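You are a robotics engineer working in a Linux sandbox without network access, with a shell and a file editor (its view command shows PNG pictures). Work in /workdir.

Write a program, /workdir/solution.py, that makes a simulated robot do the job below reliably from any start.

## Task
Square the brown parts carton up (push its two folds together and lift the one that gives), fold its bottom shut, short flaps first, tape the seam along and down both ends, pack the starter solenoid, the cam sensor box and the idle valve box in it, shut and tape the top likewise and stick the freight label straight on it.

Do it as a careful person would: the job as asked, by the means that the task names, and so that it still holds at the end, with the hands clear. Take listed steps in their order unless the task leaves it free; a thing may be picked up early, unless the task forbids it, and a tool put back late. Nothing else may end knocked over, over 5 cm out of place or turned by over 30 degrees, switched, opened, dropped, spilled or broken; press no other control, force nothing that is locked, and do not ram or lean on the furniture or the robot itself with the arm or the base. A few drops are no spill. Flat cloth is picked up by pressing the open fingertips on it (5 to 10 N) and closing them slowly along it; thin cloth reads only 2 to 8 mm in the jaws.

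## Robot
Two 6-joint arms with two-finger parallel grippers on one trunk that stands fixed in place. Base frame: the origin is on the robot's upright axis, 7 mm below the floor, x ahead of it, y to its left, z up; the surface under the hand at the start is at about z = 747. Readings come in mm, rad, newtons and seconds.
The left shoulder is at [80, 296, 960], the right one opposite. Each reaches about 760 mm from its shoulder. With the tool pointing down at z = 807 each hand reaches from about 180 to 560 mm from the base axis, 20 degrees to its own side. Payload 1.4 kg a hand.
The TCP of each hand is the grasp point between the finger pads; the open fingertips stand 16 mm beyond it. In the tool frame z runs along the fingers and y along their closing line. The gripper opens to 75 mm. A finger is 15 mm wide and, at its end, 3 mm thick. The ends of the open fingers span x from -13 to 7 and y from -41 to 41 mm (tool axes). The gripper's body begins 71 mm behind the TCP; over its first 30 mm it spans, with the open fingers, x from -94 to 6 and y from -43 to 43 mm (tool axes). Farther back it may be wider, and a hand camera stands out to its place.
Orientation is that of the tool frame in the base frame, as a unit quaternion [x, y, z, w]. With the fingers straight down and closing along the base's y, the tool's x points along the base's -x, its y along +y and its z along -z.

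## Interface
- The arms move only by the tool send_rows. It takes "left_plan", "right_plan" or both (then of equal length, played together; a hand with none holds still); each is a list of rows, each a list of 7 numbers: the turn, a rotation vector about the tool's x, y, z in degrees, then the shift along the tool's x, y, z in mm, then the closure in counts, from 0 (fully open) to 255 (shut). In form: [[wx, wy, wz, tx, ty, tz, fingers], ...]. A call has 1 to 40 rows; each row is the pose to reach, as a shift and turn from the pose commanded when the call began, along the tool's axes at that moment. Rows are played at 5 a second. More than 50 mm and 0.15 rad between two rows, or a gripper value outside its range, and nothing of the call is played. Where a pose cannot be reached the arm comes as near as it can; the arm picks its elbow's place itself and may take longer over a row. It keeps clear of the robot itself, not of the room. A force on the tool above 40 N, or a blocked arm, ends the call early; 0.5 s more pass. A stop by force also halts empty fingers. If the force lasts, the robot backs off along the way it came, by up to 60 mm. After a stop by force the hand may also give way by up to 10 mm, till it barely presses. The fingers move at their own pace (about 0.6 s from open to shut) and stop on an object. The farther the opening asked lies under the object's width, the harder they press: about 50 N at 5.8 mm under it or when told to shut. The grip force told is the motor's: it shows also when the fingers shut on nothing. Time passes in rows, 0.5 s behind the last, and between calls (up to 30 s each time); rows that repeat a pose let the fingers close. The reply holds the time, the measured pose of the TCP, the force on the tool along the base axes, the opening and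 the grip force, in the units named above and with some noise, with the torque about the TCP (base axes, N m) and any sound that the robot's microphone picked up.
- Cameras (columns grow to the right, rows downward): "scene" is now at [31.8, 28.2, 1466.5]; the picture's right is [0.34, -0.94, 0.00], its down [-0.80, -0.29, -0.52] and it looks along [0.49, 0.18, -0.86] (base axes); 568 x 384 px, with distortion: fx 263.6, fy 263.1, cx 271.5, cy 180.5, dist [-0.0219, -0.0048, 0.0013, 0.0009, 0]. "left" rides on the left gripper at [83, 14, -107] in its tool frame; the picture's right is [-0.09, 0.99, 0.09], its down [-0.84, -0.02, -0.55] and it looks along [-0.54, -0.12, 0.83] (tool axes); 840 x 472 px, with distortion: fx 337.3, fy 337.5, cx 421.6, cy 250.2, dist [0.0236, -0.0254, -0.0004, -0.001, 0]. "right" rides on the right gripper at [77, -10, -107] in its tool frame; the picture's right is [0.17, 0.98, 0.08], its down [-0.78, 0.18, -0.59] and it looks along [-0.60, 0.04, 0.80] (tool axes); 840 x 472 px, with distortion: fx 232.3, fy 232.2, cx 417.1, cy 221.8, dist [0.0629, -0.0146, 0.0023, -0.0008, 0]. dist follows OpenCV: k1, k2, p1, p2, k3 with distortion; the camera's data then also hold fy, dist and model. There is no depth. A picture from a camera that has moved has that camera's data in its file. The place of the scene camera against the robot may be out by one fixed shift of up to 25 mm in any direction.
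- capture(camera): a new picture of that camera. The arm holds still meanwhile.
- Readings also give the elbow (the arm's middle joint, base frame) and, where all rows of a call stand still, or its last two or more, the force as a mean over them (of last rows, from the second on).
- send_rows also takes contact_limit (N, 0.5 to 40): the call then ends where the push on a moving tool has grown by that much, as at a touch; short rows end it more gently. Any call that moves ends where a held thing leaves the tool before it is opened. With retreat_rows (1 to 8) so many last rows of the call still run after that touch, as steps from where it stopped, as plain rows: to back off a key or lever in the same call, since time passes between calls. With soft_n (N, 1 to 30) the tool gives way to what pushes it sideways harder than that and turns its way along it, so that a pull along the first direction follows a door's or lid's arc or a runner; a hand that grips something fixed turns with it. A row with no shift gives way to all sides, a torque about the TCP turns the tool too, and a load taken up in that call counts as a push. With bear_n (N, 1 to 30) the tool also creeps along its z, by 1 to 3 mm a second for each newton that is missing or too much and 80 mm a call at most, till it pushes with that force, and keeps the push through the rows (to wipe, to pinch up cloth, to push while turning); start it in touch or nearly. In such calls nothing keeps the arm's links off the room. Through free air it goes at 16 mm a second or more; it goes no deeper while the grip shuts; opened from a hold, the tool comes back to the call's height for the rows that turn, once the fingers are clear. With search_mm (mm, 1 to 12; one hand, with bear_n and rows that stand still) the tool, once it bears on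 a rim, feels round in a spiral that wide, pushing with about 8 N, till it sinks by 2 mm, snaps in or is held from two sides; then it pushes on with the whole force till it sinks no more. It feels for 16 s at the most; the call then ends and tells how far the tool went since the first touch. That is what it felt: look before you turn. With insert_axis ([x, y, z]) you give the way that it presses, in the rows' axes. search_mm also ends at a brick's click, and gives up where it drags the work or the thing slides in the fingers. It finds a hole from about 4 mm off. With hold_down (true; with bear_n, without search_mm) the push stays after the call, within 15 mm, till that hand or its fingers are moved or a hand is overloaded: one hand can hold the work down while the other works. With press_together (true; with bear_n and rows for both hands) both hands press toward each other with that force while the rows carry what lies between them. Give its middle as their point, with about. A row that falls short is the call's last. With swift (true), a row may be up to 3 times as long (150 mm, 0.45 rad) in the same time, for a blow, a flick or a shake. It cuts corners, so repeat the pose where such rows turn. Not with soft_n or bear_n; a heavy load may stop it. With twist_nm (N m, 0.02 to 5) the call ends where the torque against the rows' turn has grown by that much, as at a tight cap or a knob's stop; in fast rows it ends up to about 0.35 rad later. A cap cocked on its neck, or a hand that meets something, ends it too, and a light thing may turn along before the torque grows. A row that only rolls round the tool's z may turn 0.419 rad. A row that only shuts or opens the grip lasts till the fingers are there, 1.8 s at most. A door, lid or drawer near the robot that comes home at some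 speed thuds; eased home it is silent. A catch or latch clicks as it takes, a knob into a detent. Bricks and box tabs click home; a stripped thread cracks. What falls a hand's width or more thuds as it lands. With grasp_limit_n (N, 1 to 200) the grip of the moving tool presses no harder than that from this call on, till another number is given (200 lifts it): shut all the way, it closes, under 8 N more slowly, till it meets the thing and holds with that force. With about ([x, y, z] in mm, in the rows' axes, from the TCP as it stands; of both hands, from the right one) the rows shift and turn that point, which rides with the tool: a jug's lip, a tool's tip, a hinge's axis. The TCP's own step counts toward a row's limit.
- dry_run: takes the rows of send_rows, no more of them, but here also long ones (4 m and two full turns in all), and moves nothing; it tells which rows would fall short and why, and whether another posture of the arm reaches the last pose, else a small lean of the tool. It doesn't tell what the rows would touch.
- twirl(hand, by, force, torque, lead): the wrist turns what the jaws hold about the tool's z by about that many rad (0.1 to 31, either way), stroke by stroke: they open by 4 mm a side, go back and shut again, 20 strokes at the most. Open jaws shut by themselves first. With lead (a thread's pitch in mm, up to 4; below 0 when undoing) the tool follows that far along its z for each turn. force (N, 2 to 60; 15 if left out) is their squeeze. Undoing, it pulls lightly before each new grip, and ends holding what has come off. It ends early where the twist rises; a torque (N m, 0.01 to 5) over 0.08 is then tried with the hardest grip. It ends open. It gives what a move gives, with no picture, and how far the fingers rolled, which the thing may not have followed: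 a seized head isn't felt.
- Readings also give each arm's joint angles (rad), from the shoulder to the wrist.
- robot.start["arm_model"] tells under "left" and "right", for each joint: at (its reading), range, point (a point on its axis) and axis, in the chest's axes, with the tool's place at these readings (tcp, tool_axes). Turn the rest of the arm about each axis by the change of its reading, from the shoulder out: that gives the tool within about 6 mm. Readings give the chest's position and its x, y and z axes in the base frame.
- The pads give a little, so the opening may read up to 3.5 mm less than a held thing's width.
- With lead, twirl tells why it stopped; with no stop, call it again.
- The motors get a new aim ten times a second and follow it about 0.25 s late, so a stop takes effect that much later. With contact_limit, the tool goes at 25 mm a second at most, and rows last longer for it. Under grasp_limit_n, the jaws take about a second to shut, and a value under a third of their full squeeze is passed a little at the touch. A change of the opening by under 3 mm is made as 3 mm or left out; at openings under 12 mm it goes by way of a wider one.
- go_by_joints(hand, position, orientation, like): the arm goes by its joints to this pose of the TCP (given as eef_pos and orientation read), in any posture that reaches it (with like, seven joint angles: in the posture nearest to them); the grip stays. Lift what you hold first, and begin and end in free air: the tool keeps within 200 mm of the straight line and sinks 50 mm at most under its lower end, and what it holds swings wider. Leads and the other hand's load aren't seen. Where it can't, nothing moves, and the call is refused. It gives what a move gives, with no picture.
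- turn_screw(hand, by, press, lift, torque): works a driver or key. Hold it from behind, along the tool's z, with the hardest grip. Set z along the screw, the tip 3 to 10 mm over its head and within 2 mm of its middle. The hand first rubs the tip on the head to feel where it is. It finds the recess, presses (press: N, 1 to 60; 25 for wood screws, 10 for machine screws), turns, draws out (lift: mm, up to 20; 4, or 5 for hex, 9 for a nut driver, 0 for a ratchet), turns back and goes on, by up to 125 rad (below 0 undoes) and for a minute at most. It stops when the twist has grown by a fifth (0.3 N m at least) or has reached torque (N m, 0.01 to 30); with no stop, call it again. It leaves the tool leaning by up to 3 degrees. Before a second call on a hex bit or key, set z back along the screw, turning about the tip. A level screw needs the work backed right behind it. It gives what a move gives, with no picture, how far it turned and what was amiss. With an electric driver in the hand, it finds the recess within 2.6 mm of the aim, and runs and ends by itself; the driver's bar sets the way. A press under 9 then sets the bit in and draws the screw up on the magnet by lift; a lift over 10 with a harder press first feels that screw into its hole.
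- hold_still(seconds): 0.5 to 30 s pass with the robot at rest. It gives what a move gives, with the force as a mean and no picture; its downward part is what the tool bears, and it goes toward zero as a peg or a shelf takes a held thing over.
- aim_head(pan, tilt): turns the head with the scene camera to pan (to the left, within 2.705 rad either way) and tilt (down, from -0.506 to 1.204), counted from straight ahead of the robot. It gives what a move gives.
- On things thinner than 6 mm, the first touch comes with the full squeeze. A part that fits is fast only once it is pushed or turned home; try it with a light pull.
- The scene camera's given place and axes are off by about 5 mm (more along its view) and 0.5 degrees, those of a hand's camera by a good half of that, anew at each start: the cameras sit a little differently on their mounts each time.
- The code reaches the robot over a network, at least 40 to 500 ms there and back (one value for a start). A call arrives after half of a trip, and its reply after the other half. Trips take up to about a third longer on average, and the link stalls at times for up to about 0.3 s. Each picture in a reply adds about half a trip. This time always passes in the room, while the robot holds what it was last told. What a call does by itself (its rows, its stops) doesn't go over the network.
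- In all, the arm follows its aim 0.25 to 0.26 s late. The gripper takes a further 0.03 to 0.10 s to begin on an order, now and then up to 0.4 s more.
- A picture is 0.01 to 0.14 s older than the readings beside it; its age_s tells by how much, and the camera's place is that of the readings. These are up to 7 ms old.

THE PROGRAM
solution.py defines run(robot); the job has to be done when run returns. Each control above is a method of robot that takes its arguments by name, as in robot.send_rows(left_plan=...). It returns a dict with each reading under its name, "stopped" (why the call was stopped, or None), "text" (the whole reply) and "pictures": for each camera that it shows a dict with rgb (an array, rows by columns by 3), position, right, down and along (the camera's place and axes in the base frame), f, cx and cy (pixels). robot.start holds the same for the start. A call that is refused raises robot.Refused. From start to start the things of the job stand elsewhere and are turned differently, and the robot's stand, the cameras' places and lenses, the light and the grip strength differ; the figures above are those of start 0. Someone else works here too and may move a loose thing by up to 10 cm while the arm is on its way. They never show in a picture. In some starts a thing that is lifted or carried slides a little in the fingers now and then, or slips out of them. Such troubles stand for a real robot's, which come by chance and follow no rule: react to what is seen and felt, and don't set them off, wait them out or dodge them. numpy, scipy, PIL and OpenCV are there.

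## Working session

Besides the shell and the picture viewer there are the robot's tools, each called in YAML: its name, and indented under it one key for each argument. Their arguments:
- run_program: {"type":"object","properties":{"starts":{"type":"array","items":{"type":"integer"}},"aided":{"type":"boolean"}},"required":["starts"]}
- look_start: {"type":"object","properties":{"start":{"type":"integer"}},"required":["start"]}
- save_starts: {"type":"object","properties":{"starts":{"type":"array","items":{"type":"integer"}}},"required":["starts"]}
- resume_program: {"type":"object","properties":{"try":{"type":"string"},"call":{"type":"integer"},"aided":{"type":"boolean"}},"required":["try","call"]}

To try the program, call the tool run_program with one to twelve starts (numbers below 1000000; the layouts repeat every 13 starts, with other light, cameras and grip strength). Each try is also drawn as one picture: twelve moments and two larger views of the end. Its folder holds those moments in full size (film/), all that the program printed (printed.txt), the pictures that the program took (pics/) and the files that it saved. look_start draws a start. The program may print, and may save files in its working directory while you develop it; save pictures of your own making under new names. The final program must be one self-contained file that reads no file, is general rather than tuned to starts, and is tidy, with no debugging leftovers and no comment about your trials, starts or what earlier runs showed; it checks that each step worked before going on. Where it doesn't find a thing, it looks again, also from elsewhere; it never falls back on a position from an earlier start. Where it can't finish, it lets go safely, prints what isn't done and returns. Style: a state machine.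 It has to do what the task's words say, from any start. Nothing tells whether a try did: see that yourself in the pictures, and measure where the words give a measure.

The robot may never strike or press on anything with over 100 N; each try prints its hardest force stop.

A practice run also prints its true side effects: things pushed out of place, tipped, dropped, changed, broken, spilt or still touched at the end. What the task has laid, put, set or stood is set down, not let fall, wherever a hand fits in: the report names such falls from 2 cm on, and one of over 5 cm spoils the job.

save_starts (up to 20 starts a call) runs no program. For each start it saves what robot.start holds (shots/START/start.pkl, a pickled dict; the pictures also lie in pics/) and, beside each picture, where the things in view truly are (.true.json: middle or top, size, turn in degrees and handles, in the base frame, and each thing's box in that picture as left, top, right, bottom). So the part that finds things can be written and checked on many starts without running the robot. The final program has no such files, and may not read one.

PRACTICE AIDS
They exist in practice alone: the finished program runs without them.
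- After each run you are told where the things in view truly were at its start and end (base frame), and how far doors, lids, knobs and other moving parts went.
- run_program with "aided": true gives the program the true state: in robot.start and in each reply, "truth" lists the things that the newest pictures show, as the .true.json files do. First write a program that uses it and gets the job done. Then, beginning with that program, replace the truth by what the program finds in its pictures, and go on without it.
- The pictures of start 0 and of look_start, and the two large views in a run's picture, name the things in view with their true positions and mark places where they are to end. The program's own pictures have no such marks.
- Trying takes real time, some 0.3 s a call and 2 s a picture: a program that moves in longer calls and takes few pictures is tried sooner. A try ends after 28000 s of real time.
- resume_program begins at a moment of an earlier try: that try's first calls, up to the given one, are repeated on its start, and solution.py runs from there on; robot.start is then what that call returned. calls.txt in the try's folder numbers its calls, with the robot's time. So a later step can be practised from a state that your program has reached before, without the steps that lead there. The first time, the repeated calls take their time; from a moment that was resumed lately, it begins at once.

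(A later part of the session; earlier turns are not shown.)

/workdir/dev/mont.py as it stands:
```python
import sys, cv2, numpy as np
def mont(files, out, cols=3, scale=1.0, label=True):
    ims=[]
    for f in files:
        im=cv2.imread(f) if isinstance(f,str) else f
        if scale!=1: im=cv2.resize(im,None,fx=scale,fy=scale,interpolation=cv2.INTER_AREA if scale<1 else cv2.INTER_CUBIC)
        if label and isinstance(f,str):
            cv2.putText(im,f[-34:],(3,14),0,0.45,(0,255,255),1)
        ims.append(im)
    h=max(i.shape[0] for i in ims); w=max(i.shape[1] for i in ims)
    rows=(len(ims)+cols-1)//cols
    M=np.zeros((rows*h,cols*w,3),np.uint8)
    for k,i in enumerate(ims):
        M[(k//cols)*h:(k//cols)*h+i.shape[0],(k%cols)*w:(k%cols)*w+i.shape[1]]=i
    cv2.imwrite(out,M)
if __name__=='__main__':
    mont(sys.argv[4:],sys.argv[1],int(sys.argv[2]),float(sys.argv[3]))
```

```bash
cd /workdir; cat runs/079_start0/log.txt; echo; cat runs/079_start6/log.txt; cat dev/wrap.py; cat dev/pre.py; cat mk
```

```text
== 0 calibrate 0 0 s cpu 0
== 45 find_things 0 94 s cpu 9
46  locate leaflet [708 -76 -3] 1.0 0.16 T[813 -80 879 -98 0]
46  locate gun [539 -382 -37] 1.0 0.91 T[550 -391 776 -38 0]
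46  locate feeder [553 244 -35] 1.0 0.87 T[559 237 822 -125 0]
46  locate idle valve box [444 292 -87] 0.89 0.68 T[448 285 770 -88 0]
46  locate cam sensor box [440 386 -140] 0.92 0.69 T[445 380 765 40 0]
46  locate starter solenoid [335 260 -14] 1.02 0.81 T[343 258 771 -37 0]
== 46 square 0 94 s cpu 10
46  place settle [404 -82 -106] 11
46 drag [404 -82 -106]
52  seen 0 [421 -82 -108] d [17 0 -2] 2 [0 0 0 0] [96] |  |[451 -12 748] y-108 t0
52 drag [404 -82 -106]
58  seen 0 [411 -82 -108] d [7 0 -2] 2 [0 0 0 0] [93] |  |[441 -12 748] y-108 t0
58 drag [404 -82 -106]
64  seen 0 [410 -82 -107] d [6 0 -1] 2 [0 0 0 0] [91] |  |[439 -12 748] y-107 t0
64 drag [404 -82 -106]
70  seen 0 [409 -82 -107] d [5 0 -2] 2 [0 0 0 0] [90] |  |[439 -12 748] y-107 t0
70 drag [404 -82 -106]
76  seen 0 [409 -82 -107] d [5 0 -2] 2 [0 0 0 0] [93] |  |[439 -12 748] y-107 t0
!! 76 the carton does not come to where the hands can work on it @ settle<square<step<run
== 76 square 1 177 s cpu 18
77  seen 0 [409 -82 -107] d [0 0 0] 2 [0 0 0 0] [90] |  |[439 -12 748] y-107 t0
77  place settle [409 -182 -123] 13
77 drag [409 -182 -123]
83  locate gun [535 -397 -24] 1.0 0.94 T[550 -391 776 -38 0]
83  seen 0 [412 -142 -113] d [3 40 10] 2 [0 0 0 0] [88] |  |[449 -75 749] y-113 t0
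83 drag [409 -182 -123]
89  seen 0 [411 -172 -120] d [2 10 3] 2 [0 0 0 0] [91] | W=2  |[457 -109 749] y-120 t0
89 square_up
101  locate gun [604 -365 -53] 1.0 0.88 T[614 -375 776 -54 0]
101  seen 0 [466 -78 -121] d [17 30 -1] 87 [0 0 0 0] [14 16 21 96] |  |[473 -80 748] y-121 t0
== 101 stand 0 251 s cpu 27
101 carry [455 -110 90] [440 -110 105]
112  seen 0 [467 -123 100] d [12 -13 10] 81 [0 0 0 0] [83 50] |  |[556 -130 878] y99 t90
== 112 fold_bottom_short 0 282 s cpu 28
112 bend 1 0
122  seen 0 [477 -123 104] d [10 0 5] 85 [26 0 0 0] [93 90] |  |[564 -117 878] y103 t90
122 tuck 0
131  seen 0 [478 -113 102] d [1 10 -2] 87 [88 0 0 0] [88 89] |  |[565 -109 878] y99 t90
131 bend 1 2
141  seen 0 [475 -111 103] d [-4 1 1] 89 [88 0 25 0] [93 92] |  |[562 -102 878] y101 t90
141 tuck 2
150  seen 0 [470 -49 99] d [-4 63 -3] 87 [88 0 88 0] [92 92] | W=88 rb=85 |[557 -47 878] y98 t90
== 150 fold_bottom_long 0 377 s cpu 31
150  place settle [498 -105 143] 21
150 carry [498 -105 143]
161  seen 0 [497 -109 143] d [-1 -4 0] 87 [88 0 88 0] [79] |  |[553 -52 878] y143 t90
161 bend 1 1
171  seen 0 [514 -114 128] d [17 -5 -15] 87 [88 36 88 0] [89 92] |  |[589 -75 878] y127 t90
171  place settle [498 -105 143] 21
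171 carry [498 -105 143]
182  seen 0 [501 -105 144] d [3 0 1] 85 [88 38 88 0] [81] |  |[559 -50 878] y143 t90
182 bend 1 3
!! 192 the carton does not look as it should @ relook<fold_long<fold_bottom_long<step
192  seen X [501 -105 144] d [0 0 0] 88 [88 38 88 36] [0 0] | W=88 fb=2 rb=83 |[546 386 797] y151 t22
== 192 fold_bottom_long 1 478 s cpu 37
!! 193 the carton does not look as it should @ relook<step<run<<module>
193  seen X [501 -105 144] d [0 0 0] 88 [88 38 88 36] [0 0] | W=88 rb=83 |[546 386 795] y153 t19
END 193 fold_bottom_long 478 s cpu 37

== 0 calibrate 0 0 s cpu 0
== 45 find_things 0 86 s cpu 9
46  locate leaflet [820 -88 -18] 1.0 0.08 
46  locate gun [591 -512 -40] 1.0 0.85 T[606 -513 773 -41 0]
46  locate feeder [673 130 -4] 1.0 0.96 T[680 131 819 -93 0]
46  locate idle valve box [431 147 -163] 1.03 0.76 T[439 149 770 -160 0]
46  locate cam sensor box [569 363 16] 1.01 0.78 T[575 363 765 -165 0]
46  locate starter solenoid [559 125 175] 1.05 0.55 T[554 126 767 176 0]
== 46 square 0 86 s cpu 10
46  place settle [441 -280 -128] 14
46 drag [441 -280 -128]
52  locate gun [585 -524 -30] 1.0 0.88 T[601 -525 773 -30 0]
52  seen 0 [453 -241 -116] d [11 40 12] 2 [0 0 0 0] [98] | W=2  |[497 -168 746] y-116 t0
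52 drag [441 -280 -128]
58  seen 0 [448 -264 -116] d [7 16 11] 2 [0 0 0 0] [80] | W=2  |[492 -193 746] y-116 t0
58 drag [441 -280 -128]
64  locate gun [581 -536 -20] 1.0 0.89 T[597 -536 773 -20 0]
64  seen 0 [445 -273 -116] d [4 7 12] 2 [0 0 0 0] [95] | W=2  |[489 -202 746] y-116 t0
64 drag [441 -280 -128]
70  seen 0 [445 -276 -116] d [4 4 12] 2 [0 0 0 0] [78] | W=2  |[488 -204 746] y-116 t0
70 drag [441 -280 -128]
76  seen 0 [445 -276 -116] d [4 4 12] 2 [0 0 0 0] [73] | W=2  |[488 -204 746] y-116 t0
!! 76 the carton does not come to where the hands can work on it @ settle<square<step<run
== 76 square 1 162 s cpu 20
77  seen 0 [445 -276 -116] d [0 0 0] 2 [0 0 0 0] [77] | W=2  |[488 -204 746] y-116 t0
77  place settle [445 -256 -116] 21
77 drag [445 -256 -116]
83  seen 0 [446 -263 -115] d [1 -7 0] 2 [0 0 0 0] [83] | W=2  |[489 -190 746] y-115 t0
83 square_up
95  seen 0 [478 -194 -115] d [0 1 1] 89 [0 0 0 0] [99 32 19 99] | W=89  |[490 -191 746] y-114 t0
== 95 stand 0 211 s cpu 22
95 carry [440 -110 90] [440 -110 105]
106  seen 0 [437 -112 94] d [-3 -2 4] 83 [0 0 0 0] [88 29] | W=86  |[531 -112 876] y93 t90
== 106 fold_bottom_short 0 240 s cpu 24
106 bend 1 0
116  seen 0 [450 -112 100] d [13 -1 5] 85 [26 0 0 0] [96 88] |  |[542 -107 876] y97 t90
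116 tuck 0
125  seen 0 [448 -100 97] d [-1 12 -3] 87 [88 0 0 0] [92 93] | W=88  |[542 -97 876] y95 t90
125 bend 1 2
135  seen 0 [443 -95 102] d [-5 4 5] 87 [88 0 25 0] [86 81] | W=88  |[536 -85 876] y99 t90
135 tuck 2
144  seen 0 [435 -107 106] d [-8 -12 4] 87 [88 0 88 0] [97 97] | W=88  |[527 -90 876] y105 t90
== 144 fold_bottom_long 0 328 s cpu 27
144  place settle [498 -105 143] 17
144 carry [498 -105 143]
155  seen 0 [498 -109 143] d [0 -4 0] 86 [88 0 88 0] [84] |  |[558 -45 876] y143 t90
155 bend 1 1
165  seen 0 [501 -110 145] d [3 -2 1] 88 [88 35 88 0] [85 68] |  |[560 -45 876] y144 t90
165 bend 1 3
175  seen 0 [502 -113 145] d [1 -2 0] 88 [88 33 88 36] [81 69] |  |[559 -46 876] y144 t90
175 push_down 1 1
181  seen 0 [512 -103 146] d [10 9 1] 88 [88 47 88 36] [81 75] |  |[570 -36 876] y145 t90
181 push_down 1 3
187  seen 0 [479 -160 147] d [-34 -57 0] 87 [88 43 88 47] [88 88] |  |[535 -93 876] y146 t90
== 187 tape_bottom 0 435 s cpu 34
187  place gun_stand [430 -510 48] 22
187 move_gun [430 -510 48]
189  confirm gun [581 -536 -20] [589 -541 -20] 1.0 0.75 T[597 -537 773 -19 0]
195 tape 1
197  confirm gun [430 -510 48] [434 -517 49] 1.0 0.82 T[447 -507 773 49 0]
201  grasp [2.4 0.  0.8] [ 0.  -1.6  0. ] 1.0
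!! 203 the carton is no longer where it was @ reach_for_carton<shut_flaps<tape<tape
== 203 tape_bottom 1 470 s cpu 34
210  seen 0 [478 -160 147] d [0 0 0] 87 [88 42 88 47] [92 92] |  |[535 -93 876] y146 t90
210 seek_all_over
211  locate gun [437 -516 52] 1.0 0.85 T[451 -509 773 52 0]
211 tape 1
213  confirm gun [437 -516 52] [438 -519 51] 1.0 0.78 T[451 -509 773 52 0]
217  grasp [1.9 0.1 1.4] [ 0. -2.  0.] 1.0
!! 219 the carton is no longer where it was @ reach_for_carton<shut_flaps<tape<tape
END 219 tape_bottom 506 s cpu 35
import pickle, base64, io, sys, time, traceback, zlib
np.set_printoptions(precision=1,suppress=True,linewidth=170)
def log(*a,f='log.txt'):
    with open(f,'a') as o: print(*a,file=o)
    if f=='log.txt': log(*a,f='moves.txt')
def I(a): return '['+' '.join(str(int(round(x))) for x in a)+']'
class Spy:
    def __init__(s,robot,n=0):
        s.r=robot; s.n=n; s.start=robot.start; s.Refused=robot.Refused; s.truth={}; s.fresh=set(); s.eat(robot.start)
    def eat(s,r):
        s.fresh=set()
        for t in r.get('truth') or []:
            k=t['name'].replace('brown parts carton ','').replace('brown parts ',''); s.truth[k]=t; s.fresh.add(k)
    def __getattr__(s,name):
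        def f(**k):
            r=getattr(s.r,name)(**k); s.n+=1; s.eat(r)
            if r.get('stopped'): log('STOP',s.n,r['stopped'])
            ex=[l for l in r['text'].split('\n') if not l.startswith(('left_','right_','chest','head pan','clock','taken','stops so far','stopped in','heard: rip','heard: snap')) and 'joints allow' not in l]
            if ex: log('NOTE',s.n,ex)
            return r
        return f
def angles(sp):
    ab=lambda k:''.join(w[0] for w in k.split()[:2])
    c=sp.truth.get('carton') if 'carton' in sp.fresh else None
    w=[(180-sp.truth[k]['now'] if k[0]=='b' else sp.truth[k]['now']) for k in sorted(sp.fresh) if k.endswith('wall')]
    return (f"W={w[-1]:.0f} " if w else '')+' '.join(f"{ab(k)}={sp.truth[k]['now']:.0f}" for k in sorted(sp.fresh,key=lambda k:k.split()[::-1]) if k.endswith('flap') and abs(sp.truth[k]['now'])>1.5)+(f" |{I(c['centre'])} y{c['yaw']:.0f} t{c['tilt']}" if c else '')
class Pk(pickle.Pickler):
    def persistent_id(s,o):
        if isinstance(o,Spy): return 'SPY'
        if isinstance(o,type) and issubclass(o,Exception): return 'Failed'
        if isinstance(o,type) and globals().get(o.__name__) is o: return o.__name__
        if isinstance(o,np.ndarray) and o.size>100000: return 'NONE'
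class Uk(pickle.Unpickler):
    def persistent_load(s,k): return globals().get(k)
def dumps(o):
    b=io.BytesIO(); Pk(b).dump(o); return zlib.compress(b.getvalue())
def loads(b): return Uk(io.BytesIO(zlib.decompress(b))).load()
def checkpoint(job,tag='ck'): open(f'{tag}_{SPY.n:03d}.pkl','wb').write(dumps(dict(job=job,n=SPY.n,truth=SPY.truth)))
def around(owner,name):
    def deco(w):
        f=globals()[name] if owner is None else getattr(owner,name)
        g=lambda *a,**k:w(f,*a,**k)
        if owner is None: globals()[name]=g
        else: setattr(owner,name,g)
    return deco
def caller(n=2):
    return '<'.join([f.name for f in traceback.extract_stack()[::-1] if f.name not in ('<lambda>','_','caller','play','move','swing','grip','go','look','survey','work')][:n])
def P3(P): return I([*P[:2,3],heading(P[:3,0])])
@around(Rig,'play')
def _(f,rig,paths,*a,**k):
    try: return f(rig,paths,*a,**k)
    finally: log(' ',SPY.n,caller(),*[f"{h[0]}{I(rig.tool(h)[:3,3])} d{I((rig.tool(h)-rig.aim(h))[:3,3])} r{I(np.degrees(rotvec(rig.tool(h)[:3,:3]@rig.aim(h)[:3,:3].T)))} F{I(rig.reading[h+'_ft_force'])} o{rig.opening(h):.1f}" for h in paths],*rig.heard,f='moves.txt')
@around(Rig,'look')
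def _(f,rig,camera='scene'):
    v=f(rig,camera); rig.last_view=(camera,v.T); checkpoint(JOB,'v'); return v
SHARES=[]
@around(None,'fit_outline')
def _(f,*a,**k):
    r=f(*a,**k); SHARES.append(r[1]); return r
@around(Job,'look')
def _(f,job,*others):
    c=job.carton; K=c.K; del SHARES[:]; r='X'
    try: r=f(job,*others); return r
    finally:
        log(SPY.n,' seen',r,P3(c.K),'d',I([*(c.K-K)[:2,3],wrap(heading(c.K[:3,0])-heading(K[:3,0]))]),round(c.square),I(c.bottom if c.K[2,2]>-.5 else c.top),I(100*np.array(SHARES[-1-len(others):])),'|',angles(SPY)); checkpoint(job)
@around(Job,'step')
def _(f,job):
    log('==',SPY.n,job.state,job.tries,round(job.rig.reading['clock']),'s cpu',round(time.process_time())); checkpoint(job); return f(job)
def tinfo(t):
    x=SPY.truth.get({'gun':'red tape gun','feeder':'freight label'}.get(t.name,t.name)); return f"T{I([*x['centre'],x['yaw'],x['tilt']])}" if x else ''
@around(Thing,'locate')
def _(f,t,*a):
    r=f(t,*a); log(SPY.n,' locate',t.name,r and P3(t.P),round(t.scale,2),round(float(t.plainness),2),tinfo(t)); return r
@around(Thing,'confirm')
def _(f,t,*a):
    P=t.P; del SHARES[:]
    try: return f(t,*a)
    finally: log(SPY.n,' confirm',t.name,P3(P),P3(t.P),round(t.scale,2),round(max(SHARES,default=0),2),tinfo(t))
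@around(None,'grasp_seen')
def _(f,rig,t,G):
    r=f(rig,t,G); log(SPY.n,' grasp',r[:3,3]-G[:3,3],np.degrees(rotvec(r[:3,:3]@G[:3,:3].T)),SHARES[-1:] and round(SHARES[-1],2)); return r
@around(None,'roomiest')
def _(f,*a):
    r=f(*a)
    if 'standing' not in caller(3): log(SPY.n,' place',caller(1),P3(r[0]) if r[0].ndim==2 else I(r[0]),round(r[1]))
    return r
@around(Stroke,'go')
def _(f,s,*keys):
    r=f(s,*keys); log('    roller',I(keys[-1]),I(s.roller()),f='moves.txt'); return r
def _trace(name):
    @around(None,name)
    def _(f,*a,**k):
        log(SPY.n,name,*[P3(x) if isinstance(x,np.ndarray) and x.shape==(4,4) else x for x in a[2:4] if isinstance(x,int) or isinstance(x,np.ndarray) and x.shape==(4,4)]); return f(*a,**k)
for _n in 'drag square_up carry bend tuck push_down move_gun tape roll_over restage put_in tow latch lay_label rub_label seek_all_over'.split(): _trace(_n)
@around(Failed,'__init__')
def _(f,e,*a): f(e,*a); log('!!',SPY.n,*a,'@',caller(4))
def run(robot):
    global SPY,JOB
    if 'CK' in globals():
        d=loads(base64.b64decode(CK)); SPY=Spy(robot,d['n']); SPY.truth={**d['truth'],**SPY.truth}; JOB=d['job']; JOB.rig.robot=SPY; JOB.troubles=(Failed,robot.Refused); JOB.tries=0
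    else: SPY=Spy(robot); JOB=Job(SPY)
    try:
        if 'main' in globals(): return main(JOB)
        if 'CK' in globals() and JOB.carton is not None: JOB.look()
        if 'UNTIL' in globals():
            JOB.TRIES=globals().get('TRIES',2)
            while JOB.state not in (UNTIL,'done') and JOB.step(): pass
        else: JOB.run()
    except Exception as e: log('CRASH',' < '.join(f'{f.name}:{f.line[:70]}' for f in traceback.extract_tb(e.__traceback__)[:0:-1] if f.name not in ('_','<lambda>')),repr(e))
    log('END',SPY.n,JOB.state,round(JOB.rig.reading['clock']),'s cpu',round(time.process_time())); checkpoint(JOB)
@around(None,'route')
def _(f,rig,hand,goal,skip,width):
    try: return f(rig,hand,goal,skip,width)
    except Failed:
        q=np.array([rig.joints(hand),goal]); names=[*rig.room,'arm']
        log('   route',*q,{n:I(g) for n in names for g in [clearance(rig,hand,q,[m for m in names if m!=n],width)] if g.min()<25}); checkpoint(JOB,'route'); raise
import os,json,glob,sys,time
for _f in ['src/'+m for m in 'lib0 vis0 rig calib model plan see find fold tape turn pack top label job'.split()]: exec(compile(open(f'/workdir/{_f}.py').read(),f'/workdir/{_f}.py','exec'))
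_w=open('/workdir/dev/wrap.py').read()
exec(compile(_w if 'WRAP' in globals() else _w.split("@around(Rig,'play')")[0],'/workdir/dev/wrap.py','exec'))
sys.path.insert(0,'/workdir/dev')
from mont import mont
LAY=pickle.load(open('/workdir/dev/lay.pkl','rb')); LS=[0,1,2,3,4,5,6,7,9,10,11,12]
def load(f):
    d=json.load(open(f[:-4]+'.json')); d['rgb']=cv2.imread(f)[...,::-1]; return View(d)
def loadsnap(f):
    v=View.__new__(View); v.__dict__.update(pickle.load(open(f[:-4]+'.pkl','rb'))); v.rgb=cv2.imread(f)[...,::-1].copy(); return v
def overlay(view,solids,scale=2,col=(0,255,255),im=None):
    if im is None: im=cv2.resize(view.rgb[...,::-1],None,fx=scale,fy=scale,interpolation=cv2.INTER_CUBIC)
    for p in view.project(np.concatenate(solids)[:,0]): cv2.circle(im,tuple(np.round((p+.5)*scale-.5).astype(int).tolist()),int(scale>2),col,-1)
    return im
def world(s):
    """job with things found from the data run 078"""
    d=pickle.load(open(f'/workdir/runs/078_start{s}/ck_cal.pkl','rb'))
    class R: start=pickle.load(open('/workdir/shots/8/start.pkl','rb')); Refused=KeyboardInterrupt
    job=Job(R); rig=job.rig
    for h in HANDS: rig.arms[h].__dict__.update(d['rig']['arms'][h])
    for k in ('reading','scene_error','table'): setattr(rig,k,d['rig'][k])
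    rig.room=fixtures(rig.table)
    p=np.concatenate(pickle.load(open('/workdir/dev/inl.pkl','rb'))[s]); p=p[cKDTree(p).query_ball_point(p,35,return_length=True)>=5][:,:2]+rig.scene_error[:2]; rig.outline=cv2.convexHull(p.astype(np.float32))
    v=loadsnap(glob.glob(f'/workdir/runs/078_start{s}/s_*_m.png')[0]); rig.look=lambda camera='scene':v
    job.state=job.find_things(); del rig.look
    return job
def rundir(r,s=None): return sorted(glob.glob(f'/workdir/runs/{r:03d}_start{"*" if s is None else s}'))[0]
def at(r,s,n):
    """job and view at call n of a run"""
    D=rundir(r,s); d=loads(open((glob.glob(f'{D}/v_{n:03d}.pkl')+glob.glob(f'{D}/ck_{n:03d}.pkl'))[0],'rb').read()); job=d['job']; job.truth=d['truth']; v=None
    if hasattr(job.rig,'last_view'):
        cam,T=job.rig.last_view; ns=sorted(int(f[-7:-4]) for f in glob.glob(f'{D}/v_*.pkl')); pics=sorted(glob.glob(f'{D}/pics/*.png'))
        v=load(pics[ns.index(n)-len(ns)]); v.T=T; job.rig.look=lambda camera='scene':v
    return job,job.rig,v
#!/usr/bin/env python3
"""mk [final] [ck.pkl] [X=val ...] [extra.py]"""
import sys,base64
M='lib0 vis0 rig calib model plan see find fold tape turn pack top label job'.split()
s='\n\n'.join(open(f'/workdir/src/{m}.py').read().strip('\n')+'\n' for m in M)
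if 'final' not in sys.argv:
    s+='\n\n'+open('/workdir/dev/wrap.py').read()
    for a in sys.argv[1:]:
        if a.endswith('.pkl'): s+='CK=%r\n'%base64.b64encode(open(a,'rb').read()).decode()
        elif a.endswith('.py'): s+=open(a).read()
        else: k,v=a.split('='); s+=f'{k}={v if v.isdigit() else repr(v)}\n'
open('/workdir/solution.py','w').write(s); compile(s,'solution.py','exec')
```

```bash
cd /workdir; cat src/tape.py src/turn.py
```

```text
END, OVER = LENGTH / 2 + 2 + ROLLER_RADIUS, ROLLER_RADIUS
WALL_PUSH, SEAM_PUSH = 5.0, 8.5
# Places that a stroke passes: the roller along and over the seam, and the handle's lean.
FIRST_HALF = ((-165, -48, 12), (-END, -48, 12), (-END, 30, 20), (-108, OVER, 35), (-45, OVER, 35))
SECOND_HALF = ((85, OVER, 45), (END, 26, 54), (END, -10, 54), (END, -60, 54), (160, -50, 50), (175, 60, 45))


def gun_grasp(along, tilt, face):
    """The tool's pose in the gun's axes; with face 1 the hand's camera is on the roller's side."""
    return pose([along, -16, 0], rot(Y, -tilt) @ frame(-UP, -face * Y))


TAPING_GRASP = gun_grasp(-28, 8, 1)


def gun_grasp_for(rig, gun, places):
    """The best grasp that takes the gun from the bench at all these places, and the room that it leaves."""
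    choices = [(along, tilt, face) for along in (-32, -45, -58, -71) for tilt in range(-30, 46, 15) for face in (-1, 1)]
    G = np.array([gun_grasp(*choice) for choice in choices])
    ways = np.stack([pose(lift * UP) @ P @ G for P in places for lift in (0, 60)], 1)
    own = box_gap(moved(G, hand_balls(45)), gun.boxes(np.eye(4))[1:])
    spare = np.minimum(leeway(rig, "right", ways, ("gun", "arm", "bench"), 50), np.minimum(2.5 * own, 22))
    best = np.argmax(spare + [0.05 * along - 0.05 * abs(tilt) for along, tilt, _ in choices])
    return G[best], spare[best]


def taping_grasp_room(rig, P):
    ways = np.array([[P @ TAPING_GRASP, pose(70 * UP) @ P @ TAPING_GRASP]])
    return leeway(rig, "right", ways, ("gun", "arm", "bench"), 55)[0]


def gun_stand(rig, gun):
    """A pose near the gun's own in which it lies ready to be gripped for taping."""
    def at(x, y, yaw):
        return pose([x, y, gun.P[2, 3]], rot(UP, yaw))

    def rooms(place):
        yield taping_grasp_room(rig, at(*place))
        yield on_bench(rig, *place[:2]) - 30
        yield min(footing(rig, gun.boxes(blend(gun.P, at(*place), s)), ("gun",)) for s in (0.4, 0.7, 1))
        yield gun_grasp_for(rig, gun, [gun.P, blend(gun.P, at(*place), 0.5), at(*place)])[1]

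    places = places_round(vec(430, -510, 48), range(-120, 91, 30), range(-60, 61, 30), range(-24, 17, 8))
    return at(*roomiest(places, rooms, 14)[0])


def lift_gun(rig, gun, G):
    travel(rig, "right", pose(60 * UP) @ gun.P @ G, closure(55), rest=3)
    gun.confirm(rig, "right")
    rig.move(speed=80, rest=2, right=[pose(40 * UP) @ gun.P @ G, gun.P @ G])
    rig.grip(right=SHUT)
    if not 16 < rig.opening("right") < 28:
        raise Failed("the fingers missed the tape gun's handle")
    gun.hold(rig, "right", G)


def grasp_seen(rig, gun, G):
    """How the gun really sits in the hand, by the hub of its roll in the hand's camera."""
    view = rig.look("right")
    held = rig.tool("right") @ inv(G)
    shades = against_bench(view, rig.table, *held[:2, 3], 300)
    likely = np.where(hidden_by_arms(rig, view), np.nan, gun.paint(shades)).astype(np.float32)

    def slid(x):
        return pose(G[:3, 3] + x[:3], rot(Y, x[3])) @ pose(-G[:3, 3])

    x, share = fit_outline([(view, likely)], lambda x: gun.shape(held @ slid(x), 1.0)[:1], np.zeros(4), (8, 2, 2, 2.5),
                           (30, 16, 8, 4, 2.5))
    return inv(slid(x)) @ G if share > 0.5 else G


def lay_gun(rig, gun, P, G):
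    rig.move(speed=80, rest=2, right=P @ G)
    rig.arms["right"].take()
    gun.lay(rig, P)
    rig.grip(right=closure(55))
    rig.move(right=pose(60 * UP) @ P @ G)


def move_gun(rig, gun, goal):
    """Moves the gun on the bench as far toward the goal as one grip allows."""
    for share in (1, 0.6, 0.35):
        G, room = gun_grasp_for(rig, gun, [blend(gun.P, goal, s * share) for s in (0, 0.5, 1)])
        if room > 4:
            break
    else:
        raise Failed("the tape gun is out of reach")
    goal = blend(gun.P, goal, share)
    lift_gun(rig, gun, G)
    rig.move(right=[pose(15 * UP) @ P @ G for P in (gun.P, goal)])
    lay_gun(rig, gun, goal, G)


def seam(carton):
    """Axes on the middle of the upper face, x along the seam toward the left."""
    along = carton.K[:3, 0] * np.sign(carton.K[1, 0])
    return pose(carton.K[:3, 3] + (HEIGHT / 2 + 2) * UP, rot(UP, heading(along)))


def gun_at(S, along, up, lean):
    """The gun's pose with its roller at a place in the seam's axes S and its handle leaning."""
    R = rot(Y, lean) @ np.column_stack([-UP, -X, Y])
    return S @ pose(vec(along, 0, up) - R @ ROLLER, R)


def taping_arm(rig, S, G, places):
    """The balls of the right arm and the gun at these places of a stroke, and its joints' least margin."""
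    q, margin = rig.arms["right"].joints(np.array([gun_at(S, *place) @ G for place in places]))
    return arm_balls(rig.arms["right"], q, np.vstack([hand_balls(22), moved(inv(G), Gun.balls())])), margin.min()


def flap_hold(S, along, up, tilt=52.0):
    """The left hand astride the seam, its fingers' sloped edges on both long flaps."""
    return S @ tip_at(vec(along, 0, up), rot(Y, tilt) @ frame(-UP, -Y), TIP)


def steadying(rig, S, G):
    """Where the left fingertips best hold the carton down while the last end is taped, and the room that leaves."""
    left, swept = rig.arms["left"], taping_arm(rig, S, G, SECOND_HALF)[0]
    R = attitudes(-UP, 62, 15, 30)
    tools = np.concatenate([tip_at(apply(S, [a, b, 0]), R, TIP) for a in (-50, -20, 10) for b in (-62, -50)])
    (down, margin), (above, margin_above) = left.joints(tools), left.joints(pose(35 * UP) @ tools)
    margin = np.minimum(margin, margin_above + 0.05)
    spare = np.minimum(100 * margin, 4 * (moved(tools, behind_tips()) @ vec(0, 0, 1, -1) - S[2, 3]).min(1) + 12)
    good = spare > 0
    for q, right in ((down, swept.reshape(-1, 4)), (above, swept[[0, -1]].reshape(-1, 4))):
        spare[good] = np.minimum(spare[good], ball_gap(arm_balls(left, q[good], hand_balls(0)), right))
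    off_middle = np.linalg.norm((tools @ np.r_[TIP, 1])[:, :3] - S[:3, 3], axis=1)
    best = np.argmax(np.minimum(spare, 25) - 0.2 * off_middle)
    return tools[best], spare[best]


def stroke_rooms(rig, S, G):
    """The rooms that the arms have while they tape the seam S with the gun gripped at G."""
    swept, margin = taping_arm(rig, S, G, FIRST_HALF + SECOND_HALF)
    yield 100 * margin
    yield box_gap(swept, [box for name, boxes in rig.room.items() if name not in ("carton", "gun") for box in boxes]).min()
    holds = np.array([flap_hold(S, *place) for place in ((45, 3, 34), (45, 0), (100, 3), (155, 70), (45, 85))])
    yield leeway(rig, "left", holds[None], ("carton", "gun", "arm"), 50)[0]
    holding = arm_balls(rig.arms["left"], rig.arms["left"].joints(holds)[0], hand_balls(50))
    yield ball_gap(holding[[0, 0, 1, 1, 2]], swept[:5]).min() - 15
    yield steadying(rig, S, G)[1] - 5


def taping_rooms(rig, carton, end):
    yield footing(rig, carton.boxes())
    yield from stroke_rooms(rig, seam(carton), TAPING_GRASP)
    for side in LONG_SIDES:
        if carton.flaps(end)[side] < 15:
            yield bend_plan(rig, carton, end, side)[0] + 3


class Stroke:
    """One strip of tape: up the far end, along the seam S and down the near end, the gun gripped at G."""

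    def __init__(self, rig, gun, S):
        self.rig, self.gun, self.S, self.G = rig, gun, S, TAPING_GRASP
        self.hold = None

    def check_grasp(self):
        self.G = grasp_seen(self.rig, self.gun, self.G)
        self.gun.hold(self.rig, "right", self.G)

    def roller(self):
        return apply(inv(self.S) @ self.rig.tool("right") @ inv(self.G), ROLLER)

    def key(self, along, up, lean, ahead=0.0, down=0.0):
        A = gun_at(self.S, along, up, lean)
        return pushing(A @ self.G, ahead * self.S[:3, 0] - down * UP, apply(A, ROLLER))

    def press(self, T, down, ahead=0.0):
        return pushing(T, ahead * self.S[:3, 0] - down * UP, apply(T, TIP))

    def go(self, *keys):
        """Moves the roller while the left hand, if it holds the carton, pushes back. True if tape was heard to run."""
        ways = {"right": [self.key(*key) for key in keys]}
        if self.hold is not None:
            ways["left"] = [self.press(self.hold, 17, -0.9 * (*key, 0)[3]) for key in keys]
        self.rig.move(speed=70, rest=2, **ways)
        return "rip" in self.rig.heard

    def settle(self, along, up, lean):
        """Brings the roller to a place in free air against the joints' friction; gives the place to ask for."""
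        asked = vec(along, 0, up)
        for _ in range(3):
            miss = (vec(along, 0, up) - self.roller()) * [1, 0, 1]
            if np.abs(miss).max() < 2.5:
                break
            asked += np.clip(miss, -8, 8)
            self.go((asked[0], asked[2], lean))
        return asked[0], asked[2]

    def shut_flaps(self):
        rig = self.rig
        reach_for_carton(rig, "right", self.key(*FIRST_HALF[0])[0], SHUT)
        travel(rig, "left", flap_hold(self.S, 45, 85), OPEN, rest=0)
        for up, width, force in ((45, 75, 2), (25, 64, 8), (0, 50, 15)):
            self.hold = flap_hold(self.S, 45, up)
            rig.move(speed=70, grips={"left": closure(width)}, left=self.press(self.hold, force))

    def up_the_far_end(self):
        self.hold = flap_hold(self.S, 45, 3, 34)
        self.check_grasp()
        self.go(FIRST_HALF[0])
        if not self.go((-END, -48, 12), (-END, -48, 12, WALL_PUSH)):
            raise Failed("the tape does not stick to the far end")
        self.go((-END, -25, 12, WALL_PUSH))
        for up in (0, 8):
            if self.go((-END, up, 12, WALL_PUSH)):
                break
        wall = self.roller()[0] - 2
        self.S = self.S @ pose((wall + END) * X)
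        self.go((-END - 5, up, 12))
        self.hold = flap_hold(self.S, 45, 0)
        self.go((-END - 5, 32, 22), (-109, 30, 35))

    def along_the_seam(self):
        rig = self.rig
        for edge in (-108, -104, -100):
            along, _ = self.settle(edge, 26, 35)
            if self.go((along, OVER + 4, 35), (along, OVER, 35, 0, 5.5)) and self.roller()[2] > 5:
                break
            self.go((-END - 8, 0, 30), (-END - 5, 32, 30), (edge + 4, 30, 35))
        else:
            raise Failed("the roller finds no hold on the seam")
        self.go((along + 6, OVER, 35, 0.5, SEAM_PUSH), (-75, OVER, 35, 1, SEAM_PUSH))
        self.hold = None
        rig.move(speed=80, right=self.key(-45, OVER, 35, 1, SEAM_PUSH),
                 left=[self.press(flap_hold(self.S, *place), force) for *place, force in ((100, 3, 10), (130, 12, 0), (155, 70, 0))])
        park(rig, "left")
        self.go((85, OVER, 45, 1, SEAM_PUSH))

    def down_the_near_end(self):
        rig = self.rig
        T, _ = steadying(rig, self.S, self.G)
        travel(rig, "left", pose(35 * UP) @ T, SHUT)
        rig.move(speed=100, left=[T, self.press(T, 15)])
        self.hold = T
        asked = 85
        for edge in (106, 110):
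            asked += edge - self.roller()[0]
            if self.go((asked, OVER, 50, 1, 6.5)) and self.roller()[0] > 102:
                break
        self.go((108, OVER + 4, 50), (110, 28, 52), (END + 9, 26, 54), (END + 7, -6, 54))
        for edge in (-7, -12, -17):
            _, up = self.settle(END + 6, edge, 54)
            if self.go((END, up, 54), (END, up, 54, -WALL_PUSH)) and self.roller()[2] < 0:
                break
            self.go((END + 8, up, 54))
        self.go((END, -58, 54, -WALL_PUSH))
        self.go((END, -58, 54), *SECOND_HALF[-2:])
        cut, self.hold = "snap" in rig.heard, None
        rig.move(left=[T, pose(35 * UP) @ T])
        park(rig, "left")
        if not cut:
            raise Failed("the tape was not heard to part at the near end")


def tape(rig, carton, gun, end):
    """Takes the gun, shuts the long flaps, lays one strip and puts the gun down again."""
    stroke = Stroke(rig, gun, seam(carton))
    lift_gun(rig, gun, stroke.G)
    rig.move(rest=3, right=pose(70 * UP) @ gun.P @ stroke.G)
    stroke.check_grasp()
    stroke.shut_flaps()
    stroke.up_the_far_end()
    carton.square, carton.flaps(end)[:] = 90.0, 90
    carton.become(rig, carton)
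    stroke.along_the_seam()
    stroke.down_the_near_end()
    travel(rig, "right", pose(50 * UP) @ gun.P @ stroke.G)
    lay_gun(rig, gun, gun.P, stroke.G)
def clamp_way(rig, hand, Ks, rolls, point):
    """Tool poses that keep the fingertips at a point of a long wall while the carton rolls through the poses Ks.

    The fingers stay nearly level, as they hold best so, and may slant anew at each step: dynamic programming finds
    the series that leaves the arm most room. Gives that room, too."""
    out = SIDE[hand] * np.sign(Ks[0][1, 1]) * Y
    faces = np.array([pose(apply(K, point + (WIDTH / 2 + CARD + 2) * out), rot(UP, heading(K[:3, :3] @ out))) for K in Ks])
    faces = np.concatenate([faces[:1] @ pose(18 * X), faces, faces[-1:] @ pose(18 * X)])
    rolls = SIDE[hand] * np.r_[rolls[0], rolls, rolls[-1]]
    R = attitudes(-X, 33, 8, 15).reshape(-1, 24, 3, 3)
    R = R[np.abs(R[:, 0, 2, 2]) < 0.22]
    change = np.linalg.norm(R[:, None, 0, :, 2] - R[:, 0, :, 2], axis=2)
    change = np.where(change > 0.2, 1e9, 0.1 * change ** 2)
    R = np.swapaxes(R, 0, 1)[:, None] @ rot(UP, -rolls)[:, None]
    tools = faces[:, None] @ tip_at(np.zeros(3), R, TIP)
    spare = leeway(rig, hand, tools.reshape(-1, 1, 4, 4), ("carton", "arm"), 0.0).reshape(tools.shape[:3])
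    cost = np.exp(-np.clip(spare, -30, 25) / 5) + 0.01 * R[..., 0, 2]
    total, before = cost[:, 0], []
    for k in range(1, len(rolls)):
        steps = total[:, None] + change
        before.append(steps.argmin(2))
        total = steps.min(2) + cost[:, k]
    start, last = np.unravel_index(total.argmin(), total.shape)
    path = [last]
    for came_from in before[::-1]:
        path.insert(0, came_from[start, path[0]])
    steps = np.arange(len(rolls))
    return tools[start, steps, path], spare[start, steps, path].min()


def roll_plan(rig, carton, angle):
    """How the carton is raised, rolled about its cross axis and set down: its poses, the hands', their room."""
    corners = np.concatenate([apply(T, CORNERS * size) for T, size in carton.boxes(np.eye(4))])
    axis, Ks = carton.K[:3, 1] * np.sign(carton.K[1, 1]), []
    point = vec(0, 0, -30) - 8 * np.sign(angle) * np.cross(axis, UP) @ carton.K[:3, :3]
    shares = np.r_[0, np.linspace(0, 1, 1 + abs(angle) // 18), 1]
    for share, rise in zip(shares, [0] + [14] * (len(shares) - 2) + [-4]):
        R = rot(axis, share * angle) @ carton.K[:3, :3]
        Ks.append(pose([*carton.K[:2, 3], rig.table + rise - (corners @ R[2]).min()], R))
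    found = {h: clamp_way(rig, h, Ks, 0.9 * angle * shares, point) for h in HANDS}
    return Ks, {h: way for h, (way, _) in found.items()}, min(room for _, room in found.values())


def roll_over(rig, carton, Ks, ways, force=6.0):
    """Takes the carton between the fingertips and leads it through the poses Ks."""
    travel(rig, "left", ways["left"][0], SHUT, rest=0)
    reach_for_carton(rig, "right", ways["right"][0], SHUT)
    keys = {h: [pushing(T, -force * SIDE[h] * np.sign(K[1, 1]) * K[:3, 1] + 1.3 * (0 < k < len(Ks) - 1) * UP, apply(T, TIP))
                for k, (T, K) in enumerate(zip(ways[h][1:], Ks))] for h in HANDS}
    rig.move(speed=70, **{h: [ways[h][1], keys[h][0]] for h in HANDS})
    rig.move(speed=110, **{h: keys[h][1:] for h in HANDS})
    rig.move(speed=50, **{h: list(ways[h][-2:]) for h in HANDS})
    carton.become(rig, carton.at(pose(4 * UP) @ Ks[-1]))


def roll_choices(rig, carton):
    """The roll that brings the carton's top up with most room: its poses, the hands' poses, and the room."""
    axis = carton.K[:3, 1] * np.sign(carton.K[1, 1])
    angles = [angle for angle in (90, -90, 180, -180) if (rot(axis, angle) @ carton.K[:3, 2])[2] < -0.7]
    return max((roll_plan(rig, carton, angle) for angle in angles), key=lambda plan: plan[2])


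def rolling_rooms(rig, carton, parts):
    """The rooms for turning the carton over where it stands, and for packing it there."""
    seats = [pose([u, v, 40], rot(Y, tilt) @ frame(-UP, -Y)) for u, v, tilt in ((-48, 38, 18), (-48, -32, 20), (62, 0, -10))]
    yield 100 * rig.margin("left", floor_of(rig, carton) @ np.array(seats)).min()
    yield on_bench(rig, *carton.K[:2, 3]) - 50
    yield footing(rig, [(carton.K, (2 * (HEIGHT / 2 + FLAP + 45), WIDTH, HEIGHT + FLAP)), *carton.boxes()])
    for part in parts:
        yield box_gap(np.r_[part.P[:3, 3], 90][None], [(carton.K, (LENGTH, WIDTH, 400))])
    yield roll_choices(rig, carton)[2]
```

```bash
cd /workdir; sed -n '/^46  place/,/^58 drag/p' runs/079_start8/moves.txt; echo ...; sed -n '/^77  place/,/^89 drag/p' runs/079_start8/moves.txt; echo; sed -n '/^141 tuck/,/^150 carry/p;/^161 bend/,/^171 carry/p;/^182 bend/,$p' runs/079_start0/moves.txt; echo;  sed -n '/^175 push/,/^187 move/p' runs/079_start6/moves.txt
```

```text
46  place settle [385 -203 -112] 7
46 drag [385 -203 -112]
  47 travel<reach_for_carton r[384 -201 799] d[0 1 1] r[0 0 0] F[1 1 0] o75.1
  49 drag<settle r[382 -196 762] d[-3 6 0] r[1 1 1] F[-1 2 7] o74.8
  50 drag<settle r[382 -199 796] d[-3 3 -2] r[1 1 0] F[-1 0 0] o75.1
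  51 travel<park r[175 -610 1006] d[3 -1 -1] r[0 0 0] F[0 1 -1] o75.1
52  seen 0 [385 -203 -96] d [0 0 16] 2 [0 0 0 0] [96] |  |[378 -123 734] y-96 t0
52 drag [385 -203 -112]
  53 travel<reach_for_carton r[386 -202 798] d[1 0 0] r[0 0 0] F[-2 0 0] o75.1
  55 drag<settle r[385 -203 762] d[0 -2 -1] r[0 0 1] F[0 0 7] o75.1
  56 drag<settle r[384 -201 795] d[-1 1 -3] r[0 0 0] F[1 -1 0] o75.1
  57 travel<park r[171 -609 1004] d[0 0 -2] r[0 0 0] F[-1 1 -1] o75.1
58  seen 0 [385 -203 -96] d [0 0 16] 2 [0 0 0 0] [94] |  |[378 -123 734] y-96 t0
58 drag [385 -203 -112]
...
77  place settle [406 -223 -112] 7
77 drag [406 -223 -112]
  78 travel<reach_for_carton r[386 -200 800] d[1 2 3] r[0 0 0] F[-1 1 1] o75.1
  80 drag<settle r[403 -216 762] d[-2 6 -1] r[1 0 1] F[-1 2 4] o75.1
  81 drag<settle r[404 -220 795] d[-1 2 -3] r[0 0 0] F[0 0 -1] o75.1
  82 travel<park r[173 -610 1005] d[2 0 -2] r[0 0 0] F[0 -1 0] o75.1
83  seen 0 [399 -213 -100] d [-7 10 12] 2 [0 0 0 0] [93] |  |[398 -134 734] y-100 t0
83 drag [406 -223 -112]
  84 travel<reach_for_carton r[400 -213 799] d[1 0 1] r[0 0 0] F[1 0 0] o75.1
  86 drag<settle r[401 -212 762] d[-5 10 -1] r[2 1 2] F[-2 3 6] o74.8
  87 drag<settle r[405 -219 796] d[-1 3 -2] r[1 0 0] F[0 -1 -1] o75.1
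  88 travel<park r[171 -610 1004] d[0 -1 -3] r[0 0 0] F[1 1 -1] o75.1
89  seen 0 [400 -213 -100] d [-6 10 12] 2 [0 0 0 0] [91] |  |[398 -134 734] y-100 t0
89 drag [406 -223 -112]

141 tuck 2
  142 travel<reach_for_carton r[472 -270 1038] d[-1 0 0] r[0 0 0] F[-3 0 -3] o74.8
  144 tuck<fold_bottom_short r[450 -239 900] d[-16 -5 -13] r[-2 4 0] F[0 -1 1] o74.8
  145 tuck<fold_bottom_short r[452 -210 900] d[-8 -3 -11] r[-1 2 0] F[1 0 0] o54.7
  146 tuck<fold_bottom_short r[454 -215 898] d[-8 1 -10] r[0 2 0] F[0 1 0] o37.7
  147 tuck<fold_bottom_short r[456 -222 894] d[-7 0 -6] r[0 2 0] F[0 0 1] o23.8
  148 tuck<fold_bottom_short r[463 -222 1012] d[0 0 1] r[0 0 0] F[-1 0 0] o50.0
  149 travel<park r[168 -581 1005] d[0 -1 -1] r[0 0 0] F[0 2 -2] o50.0
150  seen 0 [470 -49 99] d [-4 63 -3] 87 [88 0 88 0] [92 92] | W=88 rb=85 |[557 -47 878] y98 t90
== 150 fold_bottom_long 0 377 s cpu 31
150  place settle [498 -105 143] 21
150 carry [498 -105 143]
161 bend 1 1
  162 travel<reach_for_carton l[330 -87 1008] d[-2 1 -1] r[0 0 0] F[-2 2 0] o39.4
  164 pinch<bend l[366 -114 1003] d[-1 1 1] r[0 0 0] F[0 1 0] o39.4
  165 pinch<bend l[366 -114 1002] d[-1 1 1] r[0 0 0] F[0 1 1] o2.7
  166 bend<fold_long l[417 -65 1016] d[10 1 59] r[-3 -12 2] F[-4 3 16] o18.7
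  167 bend<fold_long l[404 -86 1031] d[10 -2 45] r[-5 -8 0] F[1 0 3] o7.1
  168 unpinch<bend l[397 -86 1009] d[3 -2 22] r[-2 -2 0] F[0 0 1] o20.4
  169 unpinch<bend l[363 -54 993] d[2 0 1] r[0 0 0] F[0 1 1] o20.4
  170 travel<park l[325 436 1006] d[0 0 0] r[0 0 0] F[1 0 0] o20.4
171  seen 0 [514 -114 128] d [17 -5 -15] 87 [88 36 88 0] [89 92] |  |[589 -75 878] y127 t90
171  place settle [498 -105 143] 21
171 carry [498 -105 143]
182 bend 1 3
  183 travel<reach_for_carton l[440 41 1001] d[-1 1 0] r[0 0 0] F[-1 2 0] o39.4
  185 pinch<bend l[476 14 1002] d[-1 1 1] r[-1 0 0] F[0 1 1] o39.4
  186 pinch<bend l[477 14 1001] d[0 0 0] r[0 0 0] F[0 1 1] o2.7
  187 bend<fold_long l[432 -45 1018] d[-3 -10 62] r[-15 -4 -3] F[-2 3 14] o16.7
  188 bend<fold_long l[448 -25 1029] d[-1 -9 43] r[-8 -5 -1] F[-1 0 4] o6.8
  189 unpinch<bend l[448 -20 1005] d[-1 -4 19] r[-3 -2 0] F[0 0 2] o20.1
  190 unpinch<bend l[415 9 996] d[2 -1 10] r[-2 -1 0] F[2 -2 0] o20.1
  191 travel<park l[325 435 1003] d[1 -1 -2] r[0 0 0] F[-1 -1 -1] o18.7
!! 192 the carton does not look as it should @ relook<fold_long<fold_bottom_long<step
192  seen X [501 -105 144] d [0 0 0] 88 [88 38 88 36] [0 0] | W=88 fb=2 rb=83 |[546 386 797] y151 t22
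== 192 fold_bottom_long 1 478 s cpu 37
!! 193 the carton does not look as it should @ relook<step<run<<module>
193  seen X [501 -105 144] d [0 0 0] 88 [88 38 88 36] [0 0] | W=88 rb=83 |[546 386 795] y153 t19
END 193 fold_bottom_long 478 s cpu 37

175 push_down 1 1
  176 travel<reach_for_carton r[456 -180 1045] d[-1 1 -1] r[0 0 0] F[-3 -2 -3] o0.0
  178 push_down<fold_long r[481 -141 945] d[-7 -5 -1] r[-1 2 0] F[-1 -1 9] o0.0
  179 push_down<fold_long r[476 -151 1051] d[0 2 2] r[0 0 0] F[-2 0 0] o0.0
  180 travel<park r[162 -578 1002] d[2 -1 0] r[0 0 1] F[0 0 0] o0.0
181  seen 0 [512 -103 146] d [10 9 1] 88 [88 47 88 36] [81 75] |  |[570 -36 876] y145 t90
181 push_down 1 3
  182 travel<reach_for_carton l[543 -38 1045] d[-1 1 2] r[0 0 0] F[4 -1 1] o0.0
  184 push_down<fold_long l[499 -57 895] d[-17 23 -50] r[7 6 0] F[0 0 2] o0.0
  185 push_down<fold_long l[524 -66 1048] d[-2 -1 2] r[0 0 0] F[-5 3 -2] o0.0
  186 travel<park l[328 426 1005] d[3 0 0] r[0 0 0] F[0 0 0] o0.0
187  seen 0 [479 -160 147] d [-34 -57 0] 87 [88 43 88 47] [88 88] |  |[535 -93 876] y146 t90
== 187 tape_bottom 0 435 s cpu 34
187  place gun_stand [430 -510 48] 22
187 move_gun [430 -510 48]
```

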